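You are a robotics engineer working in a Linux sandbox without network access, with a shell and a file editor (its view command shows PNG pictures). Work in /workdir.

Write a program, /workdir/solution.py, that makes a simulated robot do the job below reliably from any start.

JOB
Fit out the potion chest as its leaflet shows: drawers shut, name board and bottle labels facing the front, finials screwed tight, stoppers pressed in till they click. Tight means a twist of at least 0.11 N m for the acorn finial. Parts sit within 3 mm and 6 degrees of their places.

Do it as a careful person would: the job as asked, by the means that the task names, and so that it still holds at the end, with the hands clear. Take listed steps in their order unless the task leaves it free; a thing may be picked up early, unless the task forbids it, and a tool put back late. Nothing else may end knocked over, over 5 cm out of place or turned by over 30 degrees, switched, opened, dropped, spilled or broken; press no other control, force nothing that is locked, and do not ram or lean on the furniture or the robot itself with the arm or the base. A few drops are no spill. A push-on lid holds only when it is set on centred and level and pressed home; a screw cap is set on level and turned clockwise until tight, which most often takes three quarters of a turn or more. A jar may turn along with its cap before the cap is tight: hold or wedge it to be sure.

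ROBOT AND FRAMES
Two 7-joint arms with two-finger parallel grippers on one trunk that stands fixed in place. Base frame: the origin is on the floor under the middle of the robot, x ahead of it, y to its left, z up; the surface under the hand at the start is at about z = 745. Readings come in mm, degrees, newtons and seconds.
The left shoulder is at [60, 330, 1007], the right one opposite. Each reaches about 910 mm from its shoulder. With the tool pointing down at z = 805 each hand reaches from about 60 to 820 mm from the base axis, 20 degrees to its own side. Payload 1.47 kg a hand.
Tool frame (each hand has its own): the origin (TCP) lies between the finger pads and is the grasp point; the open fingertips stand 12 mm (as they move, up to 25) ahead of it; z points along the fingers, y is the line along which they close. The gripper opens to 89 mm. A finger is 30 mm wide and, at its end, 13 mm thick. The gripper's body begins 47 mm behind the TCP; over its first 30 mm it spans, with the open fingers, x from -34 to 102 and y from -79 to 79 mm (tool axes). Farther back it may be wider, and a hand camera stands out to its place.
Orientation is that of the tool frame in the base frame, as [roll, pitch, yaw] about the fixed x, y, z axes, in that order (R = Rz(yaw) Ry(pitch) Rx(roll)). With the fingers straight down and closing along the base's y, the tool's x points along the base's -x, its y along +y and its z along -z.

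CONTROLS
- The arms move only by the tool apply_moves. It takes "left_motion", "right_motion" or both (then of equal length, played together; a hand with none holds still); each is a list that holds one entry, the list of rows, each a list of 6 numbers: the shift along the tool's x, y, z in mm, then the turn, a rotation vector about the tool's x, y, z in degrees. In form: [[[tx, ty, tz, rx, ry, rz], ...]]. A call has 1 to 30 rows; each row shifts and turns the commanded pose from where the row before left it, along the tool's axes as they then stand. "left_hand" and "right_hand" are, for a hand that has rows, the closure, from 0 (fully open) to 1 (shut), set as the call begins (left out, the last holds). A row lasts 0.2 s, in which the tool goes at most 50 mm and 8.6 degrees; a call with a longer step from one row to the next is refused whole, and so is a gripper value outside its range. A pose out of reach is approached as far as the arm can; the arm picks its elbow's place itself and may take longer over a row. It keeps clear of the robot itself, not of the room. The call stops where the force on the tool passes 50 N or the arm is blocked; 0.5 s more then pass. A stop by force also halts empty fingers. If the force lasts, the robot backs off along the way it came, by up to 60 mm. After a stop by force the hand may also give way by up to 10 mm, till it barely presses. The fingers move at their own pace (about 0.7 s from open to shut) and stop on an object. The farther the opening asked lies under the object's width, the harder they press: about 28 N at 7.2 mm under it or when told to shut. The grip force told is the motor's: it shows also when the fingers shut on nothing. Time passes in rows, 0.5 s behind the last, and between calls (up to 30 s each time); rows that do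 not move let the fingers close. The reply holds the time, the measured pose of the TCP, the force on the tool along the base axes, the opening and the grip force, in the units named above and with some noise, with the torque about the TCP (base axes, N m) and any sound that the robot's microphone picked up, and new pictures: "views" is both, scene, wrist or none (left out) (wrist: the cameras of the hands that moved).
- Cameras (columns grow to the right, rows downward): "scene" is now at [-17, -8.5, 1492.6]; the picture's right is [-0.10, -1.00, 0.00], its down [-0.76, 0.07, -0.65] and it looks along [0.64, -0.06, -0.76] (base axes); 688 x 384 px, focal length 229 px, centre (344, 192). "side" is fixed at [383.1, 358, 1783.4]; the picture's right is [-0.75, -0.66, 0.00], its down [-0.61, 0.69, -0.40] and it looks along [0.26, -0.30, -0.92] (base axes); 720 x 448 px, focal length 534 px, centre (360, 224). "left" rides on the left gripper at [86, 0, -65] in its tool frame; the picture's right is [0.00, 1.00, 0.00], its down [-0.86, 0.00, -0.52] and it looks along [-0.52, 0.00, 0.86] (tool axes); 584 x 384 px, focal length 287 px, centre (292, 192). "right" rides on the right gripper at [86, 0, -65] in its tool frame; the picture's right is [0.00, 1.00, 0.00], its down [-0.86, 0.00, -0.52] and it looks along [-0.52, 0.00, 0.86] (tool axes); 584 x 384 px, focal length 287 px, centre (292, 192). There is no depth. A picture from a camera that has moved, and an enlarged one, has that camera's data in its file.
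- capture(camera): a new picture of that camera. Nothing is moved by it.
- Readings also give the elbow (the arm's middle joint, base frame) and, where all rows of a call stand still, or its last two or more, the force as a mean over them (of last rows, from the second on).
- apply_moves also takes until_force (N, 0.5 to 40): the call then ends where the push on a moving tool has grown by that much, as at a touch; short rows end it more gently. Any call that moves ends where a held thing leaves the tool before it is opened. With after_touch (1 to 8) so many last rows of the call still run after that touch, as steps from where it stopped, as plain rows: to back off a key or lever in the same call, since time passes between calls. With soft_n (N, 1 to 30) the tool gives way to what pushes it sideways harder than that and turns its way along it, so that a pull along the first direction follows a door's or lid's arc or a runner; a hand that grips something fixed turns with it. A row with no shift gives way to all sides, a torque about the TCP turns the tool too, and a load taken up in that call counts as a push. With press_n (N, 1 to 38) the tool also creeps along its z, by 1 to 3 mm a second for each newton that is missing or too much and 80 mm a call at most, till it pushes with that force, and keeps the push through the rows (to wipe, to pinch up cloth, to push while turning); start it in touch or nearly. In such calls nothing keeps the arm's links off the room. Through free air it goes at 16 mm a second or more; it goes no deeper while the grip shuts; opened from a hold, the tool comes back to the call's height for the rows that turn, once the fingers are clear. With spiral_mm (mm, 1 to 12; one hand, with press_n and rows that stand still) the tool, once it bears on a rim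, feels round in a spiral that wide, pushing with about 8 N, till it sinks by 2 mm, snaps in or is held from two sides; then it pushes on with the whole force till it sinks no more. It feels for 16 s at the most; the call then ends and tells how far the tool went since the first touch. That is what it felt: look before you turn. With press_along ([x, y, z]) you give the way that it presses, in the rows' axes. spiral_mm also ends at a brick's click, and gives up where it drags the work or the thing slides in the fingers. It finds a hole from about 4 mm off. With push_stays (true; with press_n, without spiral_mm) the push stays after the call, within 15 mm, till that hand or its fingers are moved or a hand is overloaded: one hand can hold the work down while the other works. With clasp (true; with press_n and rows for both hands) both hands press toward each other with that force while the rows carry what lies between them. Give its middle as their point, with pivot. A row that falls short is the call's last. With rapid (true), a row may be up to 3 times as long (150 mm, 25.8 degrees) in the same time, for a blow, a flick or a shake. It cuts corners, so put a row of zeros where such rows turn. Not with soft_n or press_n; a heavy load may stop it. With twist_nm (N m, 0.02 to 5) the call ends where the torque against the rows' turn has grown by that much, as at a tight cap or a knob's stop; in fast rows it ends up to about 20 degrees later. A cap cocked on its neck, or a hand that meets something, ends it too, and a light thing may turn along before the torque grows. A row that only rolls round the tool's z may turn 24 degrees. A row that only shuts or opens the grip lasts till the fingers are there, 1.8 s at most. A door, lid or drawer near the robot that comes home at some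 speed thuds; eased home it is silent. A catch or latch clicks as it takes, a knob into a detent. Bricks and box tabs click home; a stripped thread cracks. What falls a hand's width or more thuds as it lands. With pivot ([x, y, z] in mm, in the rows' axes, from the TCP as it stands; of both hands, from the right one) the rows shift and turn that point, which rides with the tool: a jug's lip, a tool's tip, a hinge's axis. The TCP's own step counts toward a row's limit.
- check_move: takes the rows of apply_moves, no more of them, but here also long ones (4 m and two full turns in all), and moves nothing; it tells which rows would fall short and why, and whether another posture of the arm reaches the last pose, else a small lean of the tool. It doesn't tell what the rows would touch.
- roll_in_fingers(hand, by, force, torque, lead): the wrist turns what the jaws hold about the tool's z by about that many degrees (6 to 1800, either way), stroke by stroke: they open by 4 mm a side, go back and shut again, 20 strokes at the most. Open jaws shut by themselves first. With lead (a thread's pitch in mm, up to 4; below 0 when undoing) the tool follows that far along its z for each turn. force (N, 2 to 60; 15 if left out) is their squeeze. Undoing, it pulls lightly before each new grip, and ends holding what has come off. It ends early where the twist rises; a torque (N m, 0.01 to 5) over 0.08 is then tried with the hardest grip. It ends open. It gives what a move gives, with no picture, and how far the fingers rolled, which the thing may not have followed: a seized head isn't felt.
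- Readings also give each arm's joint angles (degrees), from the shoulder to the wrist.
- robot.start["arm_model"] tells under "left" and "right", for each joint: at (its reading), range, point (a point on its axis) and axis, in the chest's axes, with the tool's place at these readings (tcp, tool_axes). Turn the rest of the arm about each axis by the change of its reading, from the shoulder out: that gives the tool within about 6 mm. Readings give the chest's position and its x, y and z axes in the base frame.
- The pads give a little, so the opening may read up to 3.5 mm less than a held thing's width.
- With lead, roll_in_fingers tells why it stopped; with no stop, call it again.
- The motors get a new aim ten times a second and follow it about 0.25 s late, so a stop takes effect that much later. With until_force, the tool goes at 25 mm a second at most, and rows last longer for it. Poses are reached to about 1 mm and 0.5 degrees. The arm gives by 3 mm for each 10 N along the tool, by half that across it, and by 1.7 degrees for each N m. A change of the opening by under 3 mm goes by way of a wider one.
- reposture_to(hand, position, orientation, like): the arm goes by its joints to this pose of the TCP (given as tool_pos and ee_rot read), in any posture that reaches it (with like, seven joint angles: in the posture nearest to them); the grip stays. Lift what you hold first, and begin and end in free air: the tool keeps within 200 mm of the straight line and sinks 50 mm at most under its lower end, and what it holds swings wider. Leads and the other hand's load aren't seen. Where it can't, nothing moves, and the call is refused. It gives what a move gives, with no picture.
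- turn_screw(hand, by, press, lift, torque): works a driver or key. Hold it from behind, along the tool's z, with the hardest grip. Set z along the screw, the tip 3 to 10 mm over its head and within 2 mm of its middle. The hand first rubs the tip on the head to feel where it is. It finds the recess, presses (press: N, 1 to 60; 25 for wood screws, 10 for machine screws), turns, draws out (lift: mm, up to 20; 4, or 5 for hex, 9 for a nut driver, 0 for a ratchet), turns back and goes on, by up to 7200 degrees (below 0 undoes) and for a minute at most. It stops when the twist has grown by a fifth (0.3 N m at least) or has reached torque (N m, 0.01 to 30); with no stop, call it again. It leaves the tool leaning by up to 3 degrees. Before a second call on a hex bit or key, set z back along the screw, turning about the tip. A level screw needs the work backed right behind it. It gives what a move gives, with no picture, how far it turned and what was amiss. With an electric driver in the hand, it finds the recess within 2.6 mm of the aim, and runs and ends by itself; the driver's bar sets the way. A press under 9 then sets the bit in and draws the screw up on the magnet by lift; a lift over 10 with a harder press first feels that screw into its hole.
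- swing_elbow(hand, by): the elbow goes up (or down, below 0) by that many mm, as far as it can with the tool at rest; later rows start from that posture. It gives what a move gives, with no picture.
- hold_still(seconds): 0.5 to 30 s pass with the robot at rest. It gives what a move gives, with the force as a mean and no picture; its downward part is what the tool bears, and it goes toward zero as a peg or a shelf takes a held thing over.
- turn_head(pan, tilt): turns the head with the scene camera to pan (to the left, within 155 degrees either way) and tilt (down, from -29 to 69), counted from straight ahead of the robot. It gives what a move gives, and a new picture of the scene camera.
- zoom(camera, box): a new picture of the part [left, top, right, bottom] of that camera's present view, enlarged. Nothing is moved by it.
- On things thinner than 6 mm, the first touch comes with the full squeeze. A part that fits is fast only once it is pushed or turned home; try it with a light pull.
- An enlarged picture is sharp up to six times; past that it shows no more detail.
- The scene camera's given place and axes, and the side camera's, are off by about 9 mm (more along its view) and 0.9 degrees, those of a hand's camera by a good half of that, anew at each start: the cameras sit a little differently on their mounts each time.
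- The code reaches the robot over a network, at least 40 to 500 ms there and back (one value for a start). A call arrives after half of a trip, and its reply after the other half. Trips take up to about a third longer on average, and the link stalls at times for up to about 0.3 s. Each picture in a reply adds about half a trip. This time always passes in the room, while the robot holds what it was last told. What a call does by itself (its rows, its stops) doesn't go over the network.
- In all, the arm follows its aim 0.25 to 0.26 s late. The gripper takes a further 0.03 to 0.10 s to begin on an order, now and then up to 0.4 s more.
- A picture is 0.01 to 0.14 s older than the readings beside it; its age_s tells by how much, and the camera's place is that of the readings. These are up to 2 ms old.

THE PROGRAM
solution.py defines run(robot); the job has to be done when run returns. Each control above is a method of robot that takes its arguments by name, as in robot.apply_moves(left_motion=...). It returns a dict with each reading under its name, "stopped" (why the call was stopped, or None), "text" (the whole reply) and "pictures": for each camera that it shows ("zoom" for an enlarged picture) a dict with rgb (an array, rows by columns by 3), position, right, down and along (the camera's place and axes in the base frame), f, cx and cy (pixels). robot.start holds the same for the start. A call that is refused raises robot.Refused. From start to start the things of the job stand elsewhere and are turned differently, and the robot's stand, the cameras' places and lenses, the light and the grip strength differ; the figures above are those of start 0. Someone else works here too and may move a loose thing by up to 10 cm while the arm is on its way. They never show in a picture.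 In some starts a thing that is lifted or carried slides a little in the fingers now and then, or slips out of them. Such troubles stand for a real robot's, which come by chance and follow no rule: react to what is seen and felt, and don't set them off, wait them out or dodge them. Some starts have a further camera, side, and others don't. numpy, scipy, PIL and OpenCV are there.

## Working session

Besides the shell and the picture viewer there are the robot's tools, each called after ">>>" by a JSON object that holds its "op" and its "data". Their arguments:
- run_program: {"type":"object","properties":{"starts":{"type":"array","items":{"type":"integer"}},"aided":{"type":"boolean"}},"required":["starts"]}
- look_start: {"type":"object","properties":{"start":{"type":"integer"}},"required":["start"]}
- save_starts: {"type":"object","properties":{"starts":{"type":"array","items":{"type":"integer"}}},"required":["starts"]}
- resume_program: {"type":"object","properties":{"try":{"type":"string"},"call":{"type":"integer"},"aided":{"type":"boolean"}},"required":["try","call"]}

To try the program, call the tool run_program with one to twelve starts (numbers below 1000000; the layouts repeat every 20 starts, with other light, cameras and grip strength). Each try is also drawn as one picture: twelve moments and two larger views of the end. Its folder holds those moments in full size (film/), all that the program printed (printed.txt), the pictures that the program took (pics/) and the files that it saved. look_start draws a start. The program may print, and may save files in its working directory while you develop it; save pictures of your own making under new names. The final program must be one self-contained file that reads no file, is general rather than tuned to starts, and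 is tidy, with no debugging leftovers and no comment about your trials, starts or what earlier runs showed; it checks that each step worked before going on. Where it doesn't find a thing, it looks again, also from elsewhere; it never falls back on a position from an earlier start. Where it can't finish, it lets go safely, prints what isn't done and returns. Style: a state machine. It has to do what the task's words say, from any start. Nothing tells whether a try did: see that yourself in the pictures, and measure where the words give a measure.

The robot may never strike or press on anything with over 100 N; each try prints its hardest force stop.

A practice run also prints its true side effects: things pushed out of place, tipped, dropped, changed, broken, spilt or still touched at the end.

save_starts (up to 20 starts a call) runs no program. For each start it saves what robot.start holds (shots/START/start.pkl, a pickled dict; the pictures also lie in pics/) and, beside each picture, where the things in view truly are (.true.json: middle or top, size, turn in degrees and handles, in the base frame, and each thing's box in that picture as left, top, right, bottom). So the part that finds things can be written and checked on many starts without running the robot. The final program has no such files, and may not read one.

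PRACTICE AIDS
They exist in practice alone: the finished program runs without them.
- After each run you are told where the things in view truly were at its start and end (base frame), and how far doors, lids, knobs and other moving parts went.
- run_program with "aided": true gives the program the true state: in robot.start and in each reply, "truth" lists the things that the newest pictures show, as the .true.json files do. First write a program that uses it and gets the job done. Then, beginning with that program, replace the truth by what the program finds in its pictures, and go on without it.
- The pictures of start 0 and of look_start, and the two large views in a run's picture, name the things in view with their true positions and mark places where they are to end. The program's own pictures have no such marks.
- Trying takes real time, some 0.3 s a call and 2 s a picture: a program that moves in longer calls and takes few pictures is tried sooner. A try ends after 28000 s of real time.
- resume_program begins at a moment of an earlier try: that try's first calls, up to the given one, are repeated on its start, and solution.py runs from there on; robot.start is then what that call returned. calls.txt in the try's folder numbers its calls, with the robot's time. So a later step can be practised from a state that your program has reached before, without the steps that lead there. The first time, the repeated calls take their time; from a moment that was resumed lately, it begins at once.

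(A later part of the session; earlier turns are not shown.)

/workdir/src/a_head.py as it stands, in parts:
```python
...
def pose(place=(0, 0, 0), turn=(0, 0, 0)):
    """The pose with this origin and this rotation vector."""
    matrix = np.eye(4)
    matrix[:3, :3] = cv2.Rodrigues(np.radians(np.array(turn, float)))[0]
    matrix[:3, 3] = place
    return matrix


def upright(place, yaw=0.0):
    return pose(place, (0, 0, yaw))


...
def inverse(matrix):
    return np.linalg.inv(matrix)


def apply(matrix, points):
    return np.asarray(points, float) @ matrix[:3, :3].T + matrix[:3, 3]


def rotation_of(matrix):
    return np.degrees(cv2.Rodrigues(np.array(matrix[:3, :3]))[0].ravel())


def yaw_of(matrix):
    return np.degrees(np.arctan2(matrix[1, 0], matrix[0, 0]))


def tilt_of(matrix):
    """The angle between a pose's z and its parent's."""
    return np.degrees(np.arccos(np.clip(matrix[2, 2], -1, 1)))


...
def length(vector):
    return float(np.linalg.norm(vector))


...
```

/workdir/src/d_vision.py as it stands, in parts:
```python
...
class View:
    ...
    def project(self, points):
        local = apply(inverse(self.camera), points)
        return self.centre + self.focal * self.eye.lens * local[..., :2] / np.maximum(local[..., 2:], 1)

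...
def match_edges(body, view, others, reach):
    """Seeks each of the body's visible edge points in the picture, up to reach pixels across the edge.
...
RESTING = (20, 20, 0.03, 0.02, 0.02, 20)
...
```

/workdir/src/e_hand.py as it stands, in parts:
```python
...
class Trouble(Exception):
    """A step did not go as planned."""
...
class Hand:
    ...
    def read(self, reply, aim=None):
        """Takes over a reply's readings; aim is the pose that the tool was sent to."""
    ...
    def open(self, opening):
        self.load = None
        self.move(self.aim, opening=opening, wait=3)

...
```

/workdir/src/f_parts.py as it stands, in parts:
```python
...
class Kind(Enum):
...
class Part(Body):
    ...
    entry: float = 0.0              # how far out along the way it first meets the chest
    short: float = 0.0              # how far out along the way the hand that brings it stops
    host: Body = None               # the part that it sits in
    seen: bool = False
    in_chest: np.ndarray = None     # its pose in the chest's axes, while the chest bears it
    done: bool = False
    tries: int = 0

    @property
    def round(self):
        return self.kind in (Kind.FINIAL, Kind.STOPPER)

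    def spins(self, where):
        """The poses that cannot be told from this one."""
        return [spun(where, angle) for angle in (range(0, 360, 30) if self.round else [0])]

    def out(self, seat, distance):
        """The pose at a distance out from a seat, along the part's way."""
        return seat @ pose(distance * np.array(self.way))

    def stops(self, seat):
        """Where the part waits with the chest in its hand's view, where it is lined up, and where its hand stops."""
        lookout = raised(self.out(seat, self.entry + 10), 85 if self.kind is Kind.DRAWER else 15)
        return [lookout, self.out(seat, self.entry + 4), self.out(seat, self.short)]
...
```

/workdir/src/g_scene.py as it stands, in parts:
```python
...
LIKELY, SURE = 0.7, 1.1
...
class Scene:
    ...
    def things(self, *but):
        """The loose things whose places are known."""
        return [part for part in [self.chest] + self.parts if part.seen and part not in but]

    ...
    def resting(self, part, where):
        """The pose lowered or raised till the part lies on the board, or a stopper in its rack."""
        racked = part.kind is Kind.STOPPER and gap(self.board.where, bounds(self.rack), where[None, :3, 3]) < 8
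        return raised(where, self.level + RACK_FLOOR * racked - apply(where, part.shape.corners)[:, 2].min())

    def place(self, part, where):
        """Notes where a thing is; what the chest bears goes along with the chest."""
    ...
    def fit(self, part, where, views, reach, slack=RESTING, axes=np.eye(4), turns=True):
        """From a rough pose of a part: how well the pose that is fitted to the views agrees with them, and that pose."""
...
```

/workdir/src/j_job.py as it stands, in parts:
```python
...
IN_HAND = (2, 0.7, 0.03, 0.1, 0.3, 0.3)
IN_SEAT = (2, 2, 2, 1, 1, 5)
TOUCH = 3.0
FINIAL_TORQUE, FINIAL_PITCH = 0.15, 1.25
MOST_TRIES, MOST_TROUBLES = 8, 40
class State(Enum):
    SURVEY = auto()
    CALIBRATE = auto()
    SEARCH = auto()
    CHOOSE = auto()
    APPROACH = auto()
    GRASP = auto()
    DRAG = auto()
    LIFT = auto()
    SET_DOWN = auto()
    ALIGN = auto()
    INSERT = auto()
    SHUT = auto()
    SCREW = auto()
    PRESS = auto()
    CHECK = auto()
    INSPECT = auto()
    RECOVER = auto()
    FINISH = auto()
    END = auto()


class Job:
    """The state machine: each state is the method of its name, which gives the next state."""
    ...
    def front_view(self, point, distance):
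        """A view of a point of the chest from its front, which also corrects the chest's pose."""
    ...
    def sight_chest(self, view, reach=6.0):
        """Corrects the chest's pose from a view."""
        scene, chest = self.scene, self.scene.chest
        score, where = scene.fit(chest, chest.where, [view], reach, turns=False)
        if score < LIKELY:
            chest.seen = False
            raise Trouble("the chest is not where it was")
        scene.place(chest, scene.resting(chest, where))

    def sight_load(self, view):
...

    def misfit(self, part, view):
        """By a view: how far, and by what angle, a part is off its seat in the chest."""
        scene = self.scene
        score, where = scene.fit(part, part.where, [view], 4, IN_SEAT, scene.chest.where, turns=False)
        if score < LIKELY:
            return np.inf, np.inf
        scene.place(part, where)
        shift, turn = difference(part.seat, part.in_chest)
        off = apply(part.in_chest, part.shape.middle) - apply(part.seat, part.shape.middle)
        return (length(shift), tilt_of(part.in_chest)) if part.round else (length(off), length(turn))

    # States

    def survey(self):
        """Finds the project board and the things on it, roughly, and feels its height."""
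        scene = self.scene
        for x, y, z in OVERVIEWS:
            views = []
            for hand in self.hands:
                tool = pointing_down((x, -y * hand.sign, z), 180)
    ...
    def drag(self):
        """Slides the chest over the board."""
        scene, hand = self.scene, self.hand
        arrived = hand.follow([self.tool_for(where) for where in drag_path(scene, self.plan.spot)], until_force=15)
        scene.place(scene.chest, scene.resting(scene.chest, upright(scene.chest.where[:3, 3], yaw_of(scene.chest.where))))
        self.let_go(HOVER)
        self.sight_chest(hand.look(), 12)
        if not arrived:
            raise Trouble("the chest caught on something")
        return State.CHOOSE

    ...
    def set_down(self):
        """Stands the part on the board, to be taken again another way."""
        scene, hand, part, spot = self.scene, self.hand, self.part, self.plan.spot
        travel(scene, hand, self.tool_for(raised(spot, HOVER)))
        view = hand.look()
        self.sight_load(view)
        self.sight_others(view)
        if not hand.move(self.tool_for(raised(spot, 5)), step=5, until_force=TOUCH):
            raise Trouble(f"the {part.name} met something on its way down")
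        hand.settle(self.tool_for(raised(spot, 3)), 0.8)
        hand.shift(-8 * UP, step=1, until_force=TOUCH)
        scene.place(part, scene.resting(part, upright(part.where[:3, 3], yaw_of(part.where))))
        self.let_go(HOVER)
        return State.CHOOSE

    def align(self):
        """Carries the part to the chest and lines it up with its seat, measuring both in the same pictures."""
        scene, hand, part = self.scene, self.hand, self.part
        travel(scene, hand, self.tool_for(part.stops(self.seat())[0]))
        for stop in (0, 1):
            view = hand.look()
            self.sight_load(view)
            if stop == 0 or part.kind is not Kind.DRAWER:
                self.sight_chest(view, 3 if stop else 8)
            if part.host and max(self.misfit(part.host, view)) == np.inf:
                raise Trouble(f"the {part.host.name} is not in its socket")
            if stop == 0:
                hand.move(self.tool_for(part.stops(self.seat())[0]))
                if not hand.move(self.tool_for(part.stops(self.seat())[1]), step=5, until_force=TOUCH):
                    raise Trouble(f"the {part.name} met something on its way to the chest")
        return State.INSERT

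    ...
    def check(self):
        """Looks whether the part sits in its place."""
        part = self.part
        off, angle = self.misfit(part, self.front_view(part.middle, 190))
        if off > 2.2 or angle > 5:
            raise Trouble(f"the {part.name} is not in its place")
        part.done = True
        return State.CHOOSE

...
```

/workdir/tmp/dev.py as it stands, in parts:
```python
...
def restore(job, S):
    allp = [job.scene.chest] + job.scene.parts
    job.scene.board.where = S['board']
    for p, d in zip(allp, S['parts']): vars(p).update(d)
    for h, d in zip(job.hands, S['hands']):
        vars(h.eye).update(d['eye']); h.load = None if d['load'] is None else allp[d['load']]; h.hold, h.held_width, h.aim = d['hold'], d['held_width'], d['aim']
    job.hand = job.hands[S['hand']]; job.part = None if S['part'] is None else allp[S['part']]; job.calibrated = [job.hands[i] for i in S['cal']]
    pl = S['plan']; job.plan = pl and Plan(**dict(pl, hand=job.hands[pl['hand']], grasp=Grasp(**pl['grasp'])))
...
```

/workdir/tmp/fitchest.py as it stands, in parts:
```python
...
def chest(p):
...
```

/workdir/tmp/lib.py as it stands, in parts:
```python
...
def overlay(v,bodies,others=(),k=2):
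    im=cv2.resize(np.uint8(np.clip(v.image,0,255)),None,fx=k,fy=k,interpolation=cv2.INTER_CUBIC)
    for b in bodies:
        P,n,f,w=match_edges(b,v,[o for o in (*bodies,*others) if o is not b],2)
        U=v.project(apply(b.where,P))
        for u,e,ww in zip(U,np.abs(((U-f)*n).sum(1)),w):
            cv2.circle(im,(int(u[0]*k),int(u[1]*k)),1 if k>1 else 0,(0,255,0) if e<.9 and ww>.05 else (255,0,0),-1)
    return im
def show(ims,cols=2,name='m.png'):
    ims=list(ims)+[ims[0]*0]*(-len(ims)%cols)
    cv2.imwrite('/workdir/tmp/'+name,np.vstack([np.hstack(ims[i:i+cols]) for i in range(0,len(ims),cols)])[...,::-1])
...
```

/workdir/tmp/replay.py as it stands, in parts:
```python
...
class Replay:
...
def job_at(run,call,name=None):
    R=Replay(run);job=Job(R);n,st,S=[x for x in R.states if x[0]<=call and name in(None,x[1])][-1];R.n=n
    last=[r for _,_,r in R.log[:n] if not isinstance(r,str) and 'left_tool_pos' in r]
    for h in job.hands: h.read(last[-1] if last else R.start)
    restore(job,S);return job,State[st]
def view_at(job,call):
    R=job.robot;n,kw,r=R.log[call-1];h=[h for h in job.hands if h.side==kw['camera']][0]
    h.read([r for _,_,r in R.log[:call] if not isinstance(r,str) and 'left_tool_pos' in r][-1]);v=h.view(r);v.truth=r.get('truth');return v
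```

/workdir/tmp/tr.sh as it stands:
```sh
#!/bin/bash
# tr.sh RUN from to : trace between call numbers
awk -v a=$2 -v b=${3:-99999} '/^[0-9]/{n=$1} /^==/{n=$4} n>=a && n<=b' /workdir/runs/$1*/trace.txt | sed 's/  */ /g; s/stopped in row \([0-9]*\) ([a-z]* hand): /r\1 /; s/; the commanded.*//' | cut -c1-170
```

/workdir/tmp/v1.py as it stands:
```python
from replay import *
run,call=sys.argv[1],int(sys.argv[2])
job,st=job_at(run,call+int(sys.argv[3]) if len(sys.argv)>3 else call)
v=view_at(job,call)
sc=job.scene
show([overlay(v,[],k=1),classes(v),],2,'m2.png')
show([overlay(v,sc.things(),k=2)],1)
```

View /workdir/tmp/m.png

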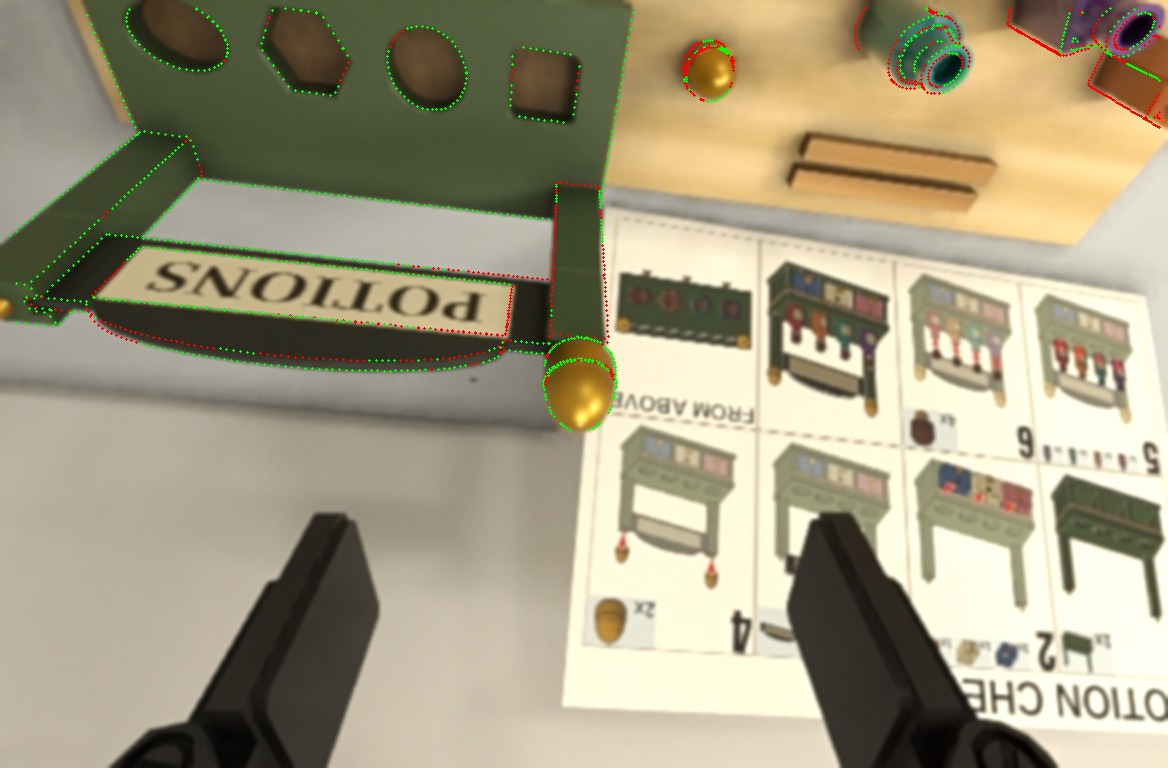

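```bash
cd /workdir/tmp && cat > ba.py <<'E'
from replay import *
from scipy.optimize import least_squares
def collect(runs,side):
    out=[]
    for run in runs:
        R=Replay(run)
        for i,(n,kw,r) in enumerate(R.log):
            if n=='capture' and kw['camera']==side:
                later=[x for x in R.states if x[0]>=i+1]
                if not later: continue
                job=Job(R);restore(job,later[0][2]) if later[0][1] not in() else None
                for h in job.hands: h.load=None
                v=view_at(job,i+1);out.append((run,i+1,later[0][1],job,v))
    return out
def ba(items,free):
    # items: (view, [(key,body)], others)
    keys=sorted({k for _,bs,_ in items for k,_ in bs});base={k:b.where.copy() for _,bs,_ in items for k,b in bs}
    M=[]
    for v,bs,others in items:
        for k,b in bs:
            P,n,f,w=match_edges(b,v,[o for o in others if o is not b],3)
            M.append((v,keys.index(k),P,n,f,w,b.shape.middle))
    m0,l0=items[0][0].eye.mount,items[0][0].eye.lens
    def res(x):
        e=np.zeros(11);e[free]=x[:len(free)];B=x[len(free):].reshape(-1,3);r=[]
        for v,j,P,n,f,w,mid in M:
            W=base[keys[j]]@pose(mid)@upright((B[j,0],B[j,1],0),B[j,2])@pose(-mid)
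            L=apply(inverse(v.nominal@m0@pose(e[:3],e[3:6]))@W,P);u=L[:,:2]/L[:,2:]
            u=u*(1+e[7]/100*(u**2).sum(1,keepdims=True))*(1+e[6]/100)*l0*v.focal*(1,1+e[10]/100)+v.centre+e[8:10]
            r.append(((u-f)*n).sum(1)*np.sqrt(w))
        return np.concatenate(r+[B.ravel()*0.01])
    s=least_squares(res,np.zeros(len(free)+3*len(keys)),loss='cauchy',f_scale=.3,max_nfev=25)
    e=np.zeros(11);e[free]=s.x[:len(free)]
    print(f'cost {s.cost:.1f} n {len(s.fun)}',e, 'chest',[ (base[k]@pose(b.shape.middle)@upright((*s.x[len(free):].reshape(-1,3)[keys.index(k),:2],0)))[:2,3] for k,b in items[0][1][:1]])
for run in sys.argv[1:]:
  for side in('left','right'):
    C=[c for c in collect([run],side) if c[2] in('CALIBRATE','CHOOSE') and c[1]<56][-6:]
    job=C[-1][3];sc=job.scene;th=[p for p in sc.things() if p.kind is not Kind.STOPPER]
    eye=[h for h in job.hands if h.side==side][0].eye
    print(run,side,[c[1] for c in C],eye.mount[:3,3],rotation_of(eye.mount),eye.lens)
    for c in C: c[4].eye=eye
    items=[(c[4],[(p.name,p) for p in th],sc.things()) for c in C]
    for free in ([0,1,2,3,4,5,6],[0,1,2,3,4,5,6,7],list(range(11))): ba(items,free)
E
python ba.py 013_start8 013_start2
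```

```text
013_start8 left [45, 47, 49, 51, 53, 55] [  0.28  -3.44 -10.47] [-0.46  0.09  0.19] 0.9986248801772308
cost 986.9 n 21532 [-0.02 -0.01  0.01  0.    0.   -0.02  0.01  0.    0.    0.    0.  ] chest [array([519.08, -82.25])]
cost 986.8 n 21532 [-0.02 -0.01 -0.05  0.    0.   -0.02  0.01  0.05  0.    0.    0.  ] chest [array([519.07, -82.25])]
cost 986.5 n 21532 [-0.03  0.03 -0.08 -0.01 -0.01 -0.01  0.04  0.04 -0.1   0.1  -0.02] chest [array([519.03, -82.25])]
013_start8 right [27, 29, 31, 33, 36, 40] [0.39 2.3  5.11] [ 0.48 -0.4  -0.54] 0.9978023674670813
cost 739.5 n 16951 [ 0.01  0.05  0.01  0.01 -0.    0.02  0.03  0.    0.    0.    0.  ] chest [array([519.94, -80.17])]
cost 739.5 n 16951 [ 0.01  0.05  0.01  0.01 -0.    0.02  0.03  0.    0.    0.    0.  ] chest [array([519.94, -80.17])]
cost 736.9 n 16951 [-0.09  0.1  -0.12 -0.1  -0.02  0.02  0.16 -0.06 -0.26  0.61  0.01] chest [array([519.91, -80.14])]
013_start2 left [44, 46, 48, 50, 52, 54] [-1.73 -7.16 -9.57] [0.23 0.31 0.02] 0.9987594457658479
cost 924.8 n 20800 [-0.02 -0.01  0.   -0.01  0.01 -0.01  0.04  0.    0.    0.    0.  ] chest [array([ 515.66, -212.32])]
cost 924.7 n 20800 [-0.03 -0.01 -0.03 -0.01  0.01 -0.01  0.04  0.03  0.    0.    0.  ] chest [array([ 515.66, -212.3 ])]
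cost 924.1 n 20800 [-0.04 -0.02 -0.1  -0.05  0.03 -0.02  0.05  0.06  0.11  0.23  0.03] chest [array([ 515.7 , -212.33])]
013_start2 right [29, 31, 33, 35, 37, 39] [ 5.47 -1.53  0.66] [-0.01 -0.06 -0.62] 1.000214892956517
cost 827.0 n 19200 [-0.05  0.03  0.05  0.    0.01 -0.01  0.03  0.    0.    0.    0.  ] chest [array([ 517.1 , -212.51])]
cost 826.7 n 19200 [-0.06  0.03 -0.11  0.    0.01 -0.01  0.03  0.1   0.    0.    0.  ] chest [array([ 517.12, -212.54])]
cost 823.8 n 19200 [-0.06 -0.09 -0.23 -0.05  0.03 -0.02  0.03  0.12  0.13  0.16  0.11] chest [array([ 517.17, -212.54])]
```

```bash
cd /workdir/tmp && cat > v2.py <<'E'
from replay import *
for run,call in (('015_start8',105),('015_start8',159),('015_start8',199),('016_start8',231),('016_start8',266)):
  for slack in (RESTING,(20,20,1,.3,.3,20),(20,20,2,.7,.7,20)):
    job,st=job_at(run,call,'CHECK');v=view_at(job,call);sc=job.scene;c=sc.chest;p=job.part
    s,W=sc.fit(c,c.where,[v],6,slack,turns=False);sc.place(c,W)
    s2,W2=sc.fit(p,p.where,[v],4,IN_SEAT,c.where,turns=False);I=inverse(W)@W2
    print(p.name,f'{s:.2f} {s2:.2f}',c.middle,rotation_of(W@upright((0,0,0),-yaw_of(W))),apply(I,p.shape.middle)-apply(p.seat,p.shape.middle),rotation_of(I))
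E
python v2.py
```

```text
pink drawer 1.44 1.34 [519.84 -81.6  854.8 ] [-0.13 -0.13  0.  ] [-0.23 -0.55 -0.5 ] [-0.35  0.15  0.16]
pink drawer 1.44 1.34 [519.49 -81.72 855.16] [-0.   -0.34 -0.  ] [-0.26 -0.3  -0.89] [-0.42  0.06  0.07]
pink drawer 1.44 1.35 [519.48 -81.73 855.17] [ 0.01 -0.35 -0.  ] [-0.31 -0.28 -0.91] [-0.42  0.06  0.15]
cream drawer 1.30 1.40 [519.98 -81.15 854.8 ] [-0.13 -0.14  0.  ] [ 0.16 -0.5  -0.5 ] [-0.43  0.29  0.27]
cream drawer 1.29 1.40 [519.78 -81.48 854.98] [ 0.04 -0.31 -0.  ] [-0.04 -0.5  -0.64] [-0.5   0.19  0.12]
cream drawer 1.29 1.40 [519.78 -81.52 854.99] [ 0.06 -0.32 -0.  ] [-0.05 -0.51 -0.63] [-0.5   0.16  0.1 ]
blue drawer 1.27 1.38 [521.34 -80.57 854.8 ] [-0.12 -0.14  0.  ] [-0.41  0.02 -1.01] [ 0.17  0.13 -0.13]
blue drawer 1.31 1.41 [520.93 -80.73 855.22] [ 0.18 -0.4  -0.  ] [-0.27 -0.13 -0.95] [ 0.08 -0.09 -0.31]
blue drawer 1.30 1.40 [520.92 -80.77 855.23] [ 0.23 -0.42 -0.  ] [-0.24 -0.17 -0.98] [-0.03 -0.12 -0.38]
name board 1.50 1.66 [520.16 -81.24 854.79] [-0.12 -0.14  0.  ] [ 0.96 -0.25  0.11] [0.95 0.06 0.1 ]
name board 1.50 1.63 [520.2  -81.33 854.71] [-0.03  0.11 -0.  ] [ 0.81 -0.46  0.2 ] [1.11 0.01 0.08]
name board 1.51 1.63 [520.2  -81.34 854.72] [-0.03  0.13 -0.  ] [ 0.82 -0.49  0.2 ] [1.12 0.02 0.1 ]
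left finial 1.45 1.55 [519.34 -80.87 854.78] [-0.12 -0.13  0.  ] [ 0.47  2.16 -0.11] [  0.01  -0.49 119.83]
left finial 1.57 1.56 [519.78 -81.3  854.29] [0.11 0.13 0.  ] [-0.45  1.53 -0.19] [ -0.    -0.48 119.82]
left finial 1.57 1.56 [519.75 -81.3  854.44] [0.19 0.23 0.  ] [-0.57  1.34 -0.36] [ -0.    -0.49 119.96]
```

```bash
cd /workdir && python - <<'E'
p='src/j_job.py';s=open(p).read()
old=s[s.index('    def misfit('):s.index('    # States')]
new='''    def sight_fitting(self, part, view):
        """Corrects the pose of a part that the chest bears; gives whether the view shows it there."""
        score, where = self.scene.fit(part, part.where, [view], 4, IN_SEAT, self.scene.chest.where, turns=False)
        if score > LIKELY:
            self.scene.place(part, where)
        return score > LIKELY

'''
s=s.replace(old,new)
s=s.replace('''        score, where = scene.fit(chest, chest.where, [view], reach, turns=False)
        if score < LIKELY:
            chest.seen = False
            raise Trouble("the chest is not where it was")
        scene.place(chest, scene.resting(chest, where))
''','''        score, where = scene.fit(chest, scene.resting(chest, chest.where), [view], reach, AS_SEEN, turns=False)
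        if score < LIKELY:
            chest.seen = False
            raise Trouble("the chest is not where it was")
        scene.place(chest, where)
''')
s=s.replace("IN_SEAT = (2, 2, 2, 1, 1, 5)\n","IN_SEAT = (2, 2, 2, 1, 1, 5)\nAS_SEEN = (20, 20, 1, 0.3, 0.3, 20)\n")
s=s.replace("if part.host and max(self.misfit(part.host, view)) == np.inf:","if part.host and not self.sight_fitting(part.host, view):")
s=s.replace('''        off, angle = self.misfit(part, self.front_view(part.middle, 190))
        if off > 2.2 or angle > 5:
''','''        if not (self.sight_fitting(part, self.front_view(part.middle, 190)) and part.seated):
''')
s=s.replace("scene.resting(scene.chest, upright(scene.chest.where[:3, 3], yaw_of(scene.chest.where)))","scene.resting(scene.chest, scene.chest.where)")
s=s.replace("scene.resting(part, upright(part.where[:3, 3], yaw_of(part.where)))","scene.resting(part, part.where)")
open(p,'w').write(s)
p='src/f_parts.py';s=open(p).read()
s=s.replace('''    def spins(self, where):''','''    @property
    def seated(self):
        """Whether it is all the way in, and straight; sideways its seat holds it."""
        off = apply(self.in_chest, self.shape.middle) - apply(self.seat, self.shape.middle)
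        angle = tilt_of(self.in_chest) if self.round else length(rotation_of(self.in_chest))
        return abs(off @ self.way) < 2.2 and length(off) < 4 and angle < 4.5

    def spins(self, where):''')
open(p,'w').write(s)
p='src/g_scene.py';s=open(p).read()
s=s.replace('''        racked = part.kind is Kind.STOPPER''','''        where = upright(where[:3, 3], yaw_of(where))
        racked = part.kind is Kind.STOPPER''')
open(p,'w').write(s)
E
python tmp/resume.py 016_start8 263 CHECK
```

```text
1838 solution.py
resume 016_start8 call 263 CHECK
```

>>> {"op": "resume_program", "data": {"try": "016_start8", "call": 263}}

```text
start 8: the program ran to its end; ended at 1030 s after 187 calls; force stops 0; side effects: none; picture: runs/017_start8/film.png
truly, at the start (base frame, mm): potion chest middle [520.0, -80.0, 854.0], turned -90.0 degrees; pink chest drawer middle [319.0, 215.0, 773.0], turned -90.0 degrees; cream chest drawer middle [319.0, 120.0, 773.0], turned -90.0 degrees; blue chest drawer middle [319.0, 310.0, 773.0], turned -90.0 degrees; potions name board middle [552.0, 210.0, 783.0], turned -90.0 degrees; purple potion bottle middle [452.0, 240.0, 789.0], turned -65.0 degrees; teal potion bottle middle [477.0, 170.0, 789.0], turned -120.0 degrees; orange potion bottle middle [477.0, 310.0, 789.0], turned -105.0 degrees; red potion bottle middle [406.0, 172.0, 789.0], turned 50.0 degrees; acorn finial middle [447.0, 90.0, 770.0], turned 90.0 degrees; acorn finial middle [509.0, 82.0, 770.0], turned 140.0 degrees; cork stopper middle [282.0, 10.0, 770.0], turned 90.0 degrees; cork stopper middle [282.0, -50.0, 770.0], turned 90.0 degrees; cork stopper middle [282.0, -110.0, 770.0], turned 90.0 degrees; cork stopper middle [282.0, -170.0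, 770.0], turned 90.0 degrees; chest project board middle [417.0, 60.0, 755.0], turned -90.0 degrees
truly, at the end (base frame, mm): potion chest middle [521.0, -80.0, 854.0], turned -90.0 degrees; pink chest drawer middle [512.0, -14.0, 789.0], turned -90.0 degrees; cream chest drawer middle [512.0, -80.0, 789.0], turned -90.0 degrees; blue chest drawer middle [512.0, -145.0, 789.0], turned -90.0 degrees; potions name board middle [559.0, -79.0, 931.0], turned -90.0 degrees; purple potion bottle middle [506.0, -4.0, 853.0], turned -91.0 degrees; teal potion bottle middle [506.0, -54.0, 853.0], turned -86.0 degrees; orange potion bottle middle [506.0, -104.0, 853.0], turned -90.0 degrees; red potion bottle middle [506.0, -154.0, 853.0], turned -93.0 degrees; acorn finial middle [559.0, 18.0, 961.0], turned 56.0 degrees; acorn finial middle [559.0, -177.0, 961.0], turned 88.0 degrees; cork stopper middle [282.0, 10.0, 770.0], turned 90.0 degrees; cork stopper middle [282.0, -50.0, 770.0], turned 90.0 degrees; cork stopper middle [282.0, -110.0, 770.0], turned 90.0 degrees; cork stopper middle [282.0, -170.0, 770.0], turned 90.0 degrees; chest project board middle [417.0, 60.0, 755.0], turned -90.0 degrees
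check: the red bottle is not in its place
not done: red bottle, purple bottle's stopper, teal bottle's stopper, orange bottle's stopper, red bottle's stopper
real 758 cpu 25 sim 1030 calls 450
```

```bash
cd /workdir && tmp/tr.sh 017_start8 295 | grep -v -e repos -e '^[0-9]* capture' -e "apply.*J7 [-0-9.]* $" | cut -c1-150; cd tmp; python v1.py 017_start8 450
```

```text
299 676s apply r [ 559.5 -176.1 984.2] F [-0.7 -1.4 -0.2] w 24.0 J7 -43.6 4.0 ['r7 TOUCH
302 679s apply r [ 559.5 -177.4 980.3] F [-0.4 -2.2 -0.5] w 24.0 J7 -43.6 4.0 ['r7 TOUCH
== SCREW call 302 right finial right cpu 10
303 719s roll_ r [ 559.5 -176.8 979. ] F [0.4 0.4 0.2] w 36.9 J7 136.2 ['fingers rolled: 720.0', 'strokes: 5']
304 768s roll_ r [ 558.3 -177.2 976.6] F [-0.2 -0.5 0.1] w 36.9 J7 137.1 ['fingers rolled: 720.0', 'strokes: 5']
305 826s roll_ r [ 559.2 -178.1 974.9] F [-0.1 0. -0.3] w 36.9 J7 87.3 ['fingers rolled: 689.0', 'strokes: 6', 'stopped: the twist at the wrist rose t
== CHECK call 306 right finial right cpu 10
 fit chest 1.33 [ 0.06 -0.66 0.4 ] [-0.1 0. -0.21] @ [520.03 -79.68 854.83] -90.1
 fit right finial 1.56 [-1.53 -0.58 -0.06] [ 0.06 -0.15 -0.01] @ [ 559.74 -177.5 960.2 ] 149.9
== CHOOSE call 309 right finial right cpu 11
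== APPROACH call 309 purple bottle right cpu 11
 fit purple bottle 1.36 [-0.05 -0.44 -0. ] [0. 0. 1.03] @ [451.25 238.95 788.94] -63.6
== GRASP call 313 purple bottle left cpu 12
315 846s apply l [449.7 237.5 834.6] F [0.8 0.3 0.9] w 43.7 J7 -111.4 3.0 
 fit purple bottle 1.25 [ 0.09 0.85 -0. ] [0. 0. 0.09] @ [452.05 239.25 788.94] -63.5
== LIFT call 317 purple bottle left cpu 12
318 852s apply l [448.6 236.8 904.4] F [ 0.1 0.1 -1.5] w 19.2 J7 -116.5 12 
 loose 1.14 [-0.29 -0.3 -0.44] [-0.59 -0.91 0.28]
 fit purple bottle 1.09 [0.26 0.71 0.14] [ 0.08 0.21 -0.81] @ [451.8 238.54 858.97] -64.3
== ALIGN call 319 purple bottle left cpu 12
 loose 1.23 [-0.42 0.33 0.26] [-2.2 0.07 -1.59]
 fit purple bottle 1.30 [-0.01 0.01 0. ] [-0.13 0.56 -2.62] @ [506.03 -3.94 892.28] -92.9
 fit chest 1.25 [1. 0.08 0.07] [ 0.16 -0.11 -0.16] @ [519.95 -80.68 854.5 ] -90.2
324 859s apply l [501.4 -5. 914.9] F [-0.2 0.2 -0.5] w 19.2 J7 -118.8 3.0 
 loose 1.14 [ 0.25 -0.1 -0.55] [-0.94 -0.24 -1.32]
 fit purple bottle 1.17 [-0.05 -0.01 -0. ] [ 0.04 -0.21 1.04] @ [505.01 -5.26 869.48] -89.4
 fit chest 1.27 [ 0.21 -0.33 0.49] [ 0.17 -0.14 -0.03] @ [519.91 -81.07 854.92] -90.3
== INSERT call 325 purple bottle left cpu 13
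328 863s apply l [503.2 -6.1 910.3] F [-0.7 0.6 -0.6] w 19.2 J7 -118.6 4.0 ['r6 TOUCH
337 871s apply l [503. -6.1 909.6] F [-0.5 0.5 -0.6] w 19.2 J7 -119.1 4.0 ['r6 TOUCH
340 874s apply l [503.6 -6.5 910. ] F [-0.6 0.1 -0.8] w 19.2 J7 -119.1 4.0 ['r6 TOUCH
343 879s apply l [503.1 -4.8 898.5] F [1.1 0.1 2.6] w 19.2 J7 -119.0 4.0 
== CHECK call 345 purple bottle left cpu 13
 fit chest 1.36 [-0.26 -0.18 -0.29] [ 0.09 -0.1 -0.02] @ [520.02 -81.06 854.14] -90.3
 fit purple bottle 1.25 [ 0.15 -2.13 1.59] [-0.01 0.24 0.04] @ [504.68 -5.08 853.95] -90.2
== CHOOSE call 348 purple bottle left cpu 14
== APPROACH call 348 teal bottle left cpu 14
 fit teal bottle 1.41 [-1.21 -0.63 -0. ] [-0. 0. -2.32] @ [476.88 170.06 788.94] -124.5
== GRASP call 355 teal bottle right cpu 15
357 903s apply r [477.2 169.9 834.5] F [ 0.5 0.2 -0.3] w 43.1 J7 -94.4 3.0 
 fit teal bottle 1.39 [0.16 0.29 0. ] [ 0. -0. 2.19] @ [477.03 169.76 788.94] -122.3
== LIFT call 364 teal bottle right cpu 15
365 912s apply r [477.6 169.4 904.8] F [-0.1 0.1 -1.7] w 19.3 J7 -96.4 12 
 loose 1.26 [ 0.28 -0.43 -1.13] [-0.41 -0.51 -0.18]
 fit teal bottle 1.22 [0.48 0.44 0. ] [ 0.04 0.02 -0.48] @ [477.08 169.49 858.74] -122.7
== ALIGN call 366 teal bottle right cpu 16
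 loose 1.16 [ 4.77 -0.12 -5.87] [-0.61 -2.03 -2. ]
 fit teal bottle 1.28 [ 0.08 -1.33 0.01] [-0.04 0.02 -0.27] @ [504.66 -56.13 890.85] -90.6
 fit chest 1.15 [-1.25 0.18 -0.31] [-0.13 -0.01 0.28] @ [520.36 -79.99 854.12] -90.0
372 919s apply r [508.4 -55.3 915.9] F [ 0.4 -0.3 1.1] w 19.3 J7 -148.2 3.0 
 loose 1.34 [-0.16 0.68 -1.53] [-0.47 -0.4 -0.97]
 fit teal bottle 1.19 [-0.6 1.17 -0.01] [-0.08 0.01 -0.56] @ [507.76 -55.15 869.84] -90.7
 fit chest 1.12 [-0.37 0.41 0.45] [-0.05 0.03 0.01] @ [520.53 -79.65 854.88] -90.0
== INSERT call 373 teal bottle right cpu 17
382 929s apply r [507.5 -54.4 898.9] F [ 0.1 -0.1 3. ] w 19.3 J7 -148.3 4.0 
== CHECK call 384 teal bottle right cpu 17
 fit chest 1.18 [-0.12 0.23 0.27] [ 0.2 -0.08 -0.07] @ [520.67 -79.47 854.7 ] -90.0
 fit teal bottle 1.36 [ 0.12 -1.27 0.93] [-0.35 0.37 1.41] @ [505.84 -54.27 853.47] -88.8
== CHOOSE call 387 teal bottle right cpu 18
== APPROACH call 387 orange bottle right cpu 18
 fit orange bottle 1.35 [ 0.29 -0.36 -0. ] [ 0. 0. -0.77] @ [476.62 309.16 788.94] -106.0
== GRASP call 392 orange bottle left cpu 18
394 953s apply l [473.9 309.7 834.4] F [0.4 0.3 0.1] w 43.5 J7 159.8 3.0 
 fit orange bottle 1.29 [0.15 0.51 0. ] [ 0. -0. -0.11] @ [477.07 308.88 788.94] -106.1
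== LIFT call 396 orange bottle left cpu 18
397 958s apply l [473.7 309.7 904.4] F [-0.5 -0.1 -0.3] w 19.2 J7 162.1 12 
 loose 1.30 [ 0.11 -0.27 -0.74] [-0.62 -0.64 0.22]
 fit orange bottle 1.30 [0.2 0.31 0.07] [ 0.1 0.24 -1.01] @ [477.11 308. 858.4 ] -107.1
== ALIGN call 398 orange bottle left cpu 19
 loose 1.31 [ 1.97 0.2 -1.02] [-0.87 -0.31 -1.62]
 fit orange bottle 1.26 [-0.29 -1.35 -0.28] [-0.11 -0.2 1.12] @ [ 505.44 -104.62 891.12] -88.8
 fit chest 1.21 [ 0.87 -1.13 -0.01] [ 0.06 0.05 -0.1 ] @ [519.9 -80.49 854.42] -90.1
406 972s apply l [ 503. -104.7 915.8] F [-0.7 0. -0.8] w 19.2 J7 -127.2 3.0 
 loose 1.23 [ 1.32 -0.62 -2.85] [-0.72 -1.21 -0.43]
 fit orange bottle 1.21 [0.37 0.31 0.07] [-0.09 -0.15 0.82] @ [ 505.63 -105.45 869.59] -89.4
 fit chest 1.22 [0.4 0.02 0.45] [ 0.13 0.05 -0.02] @ [520.03 -80.8 854.88] -90.2
== INSERT call 407 orange bottle left cpu 20
415 982s apply l [ 503. -105.1 899.1] F [-0.4 -1.5 -0.4] w 19.2 J7 -127.2 4.0 ['r13 TOUCH
== CHECK call 417 orange bottle left cpu 20
 fit chest 1.22 [ 0.05 -0.1 0.29] [0.14 0.1 0.04] @ [520.16 -80.76 854.72] -90.1
 fit orange bottle 1.23 [-0.54 -1.03 0.84] [-0.45 0.28 -1.31] @ [ 504.9 -105.08 853.55] -91.5
== CHOOSE call 420 orange bottle left cpu 21
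== APPROACH call 420 red bottle left cpu 21
 fit red bottle 1.05 [-0.16 -0.1 -0. ] [-0. -0. 4.82] @ [405.37 170.73 788.94] 53.8
 fit red bottle 1.05 [ 0.53 -1.31 -0. ] [-0. -0. 5.79] @ [405.37 170.73 788.94] 53.8
== GRASP call 424 red bottle left cpu 22
426 1000s apply l [408. 170. 834.5] F [-1. -0.7 -0.4] w 43.0 J7 -1.9 3.0 
 fit red bottle 1.13 [-0.1 0.91 0. ] [-0. 0. -0.87] @ [404.57 171.19 788.94] 52.9
== LIFT call 430 red bottle left cpu 23
431 1007s apply l [408.3 169.6 904.5] F [ 0.3 -0.8 -0.3] w 18.8 J7 -1.7 12 
 loose 1.00 [-0.28 0.83 0.24] [ 1.13 -0.09 0.4 ]
 fit red bottle 0.90 [-0.68 0.1 0.04] [-0.02 0.17 -0.93] @ [404.43 170.57 859. ] 51.9
== ALIGN call 432 red bottle left cpu 23
 loose 1.03 [ 2.4 -1.19 -0.6 ] [ 0.94 -0.96 2.33]
 fit red bottle 1.03 [ 1.47 -1.62 -0.39] [ 0.07 0.38 -1.74] @ [ 504.77 -157.67 891.2 ] -91.6
 fit chest 1.05 [-0.3 -0.38 -0.31] [0.07 0.23 0.03] @ [520.03 -80.29 854.12] -90.1
438 1016s apply l [ 503.8 -155.3 914.5] F [ 0. 0.2 -0.5] w 18.8 J7 -110.7 3.0 
 loose 1.06 [ 3.38 -0.69 -6.08] [ 1.28 -3.25 -0.75]
 fit red bottle 0.95 [0.89 0.86 0.15] [ 0.14 -0.43 2.01] @ [ 506.66 -156.63 868.75] -88.1
 fit chest 1.14 [0.68 0.01 0.26] [ 0.17 0.16 -0. ] @ [520.16 -80.56 854.69] -90.1
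== INSERT call 439 red bottle left cpu 25
445 1024s apply l [ 503.5 -154.4 898.5] F [1.7 0.8 0.5] w 18.8 J7 -112.5 4.0 ['r13 TOUCH
== CHECK call 447 red bottle left cpu 25
 fit chest 1.21 [ 0.36 -0.15 0.04] [0.26 0.2 0.06] @ [520.3 -80.64 854.47] -90.0
 fit red bottle 1.10 [-0.13 -1.07 0.91] [-0.44 0.48 -5.5 ] @ [ 505.22 -155.38 853.34] -95.8
 TROUBLE the red bottle is not in its place
== RECOVER call 450 red bottle left cpu 25
== FINISH call 450 red bottle left cpu 25
```

View /workdir/tmp/m.png

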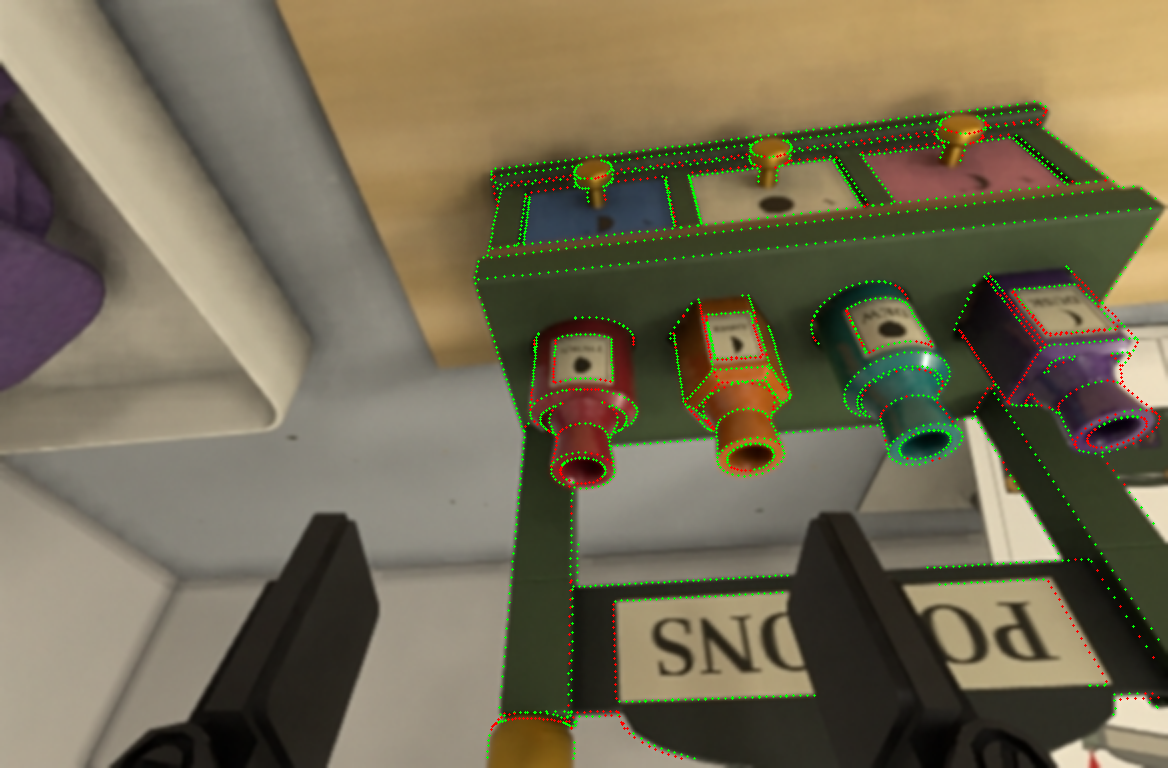

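```bash
cd /workdir/tmp && cat > v3.py <<'E'
from replay import *
run='017_start8'
R=Replay(run)
caps=[i+1 for i,(n,kw,r) in enumerate(R.log) if n=='capture']
print(caps)
ims=[]
for call in map(int,sys.argv[1:]):
    later=[x for x in R.states if x[0]>=call][0]
    job=Job(R);restore(job,later[2])
    for h in job.hands: h.load=None
    v=view_at(job,call);p=job.part
    if job.hand.hold is not None and later[1] in('ALIGN','INSERT'): p.where=job.hand.tool@job.hand.hold
    k=6;im=overlay(v,[p],job.scene.things(p),k=k);c=v.project(apply(p.where,(0,-6,40)))*k
    x,y=np.clip(c.astype(int),(300,350),np.array(im.shape[1::-1])-(300,350))
    ims.append(im[y-350:y+350,x-300:x+300])
show(ims,3)
E
python v3.py 366 373 387 319 398 432
```

```text
[266, 274, 277, 284, 289, 292, 309, 313, 316, 319, 322, 325, 348, 355, 358, 366, 370, 373, 387, 392, 395, 398, 404, 407, 420, 424, 427, 432, 436, 439, 450]
```

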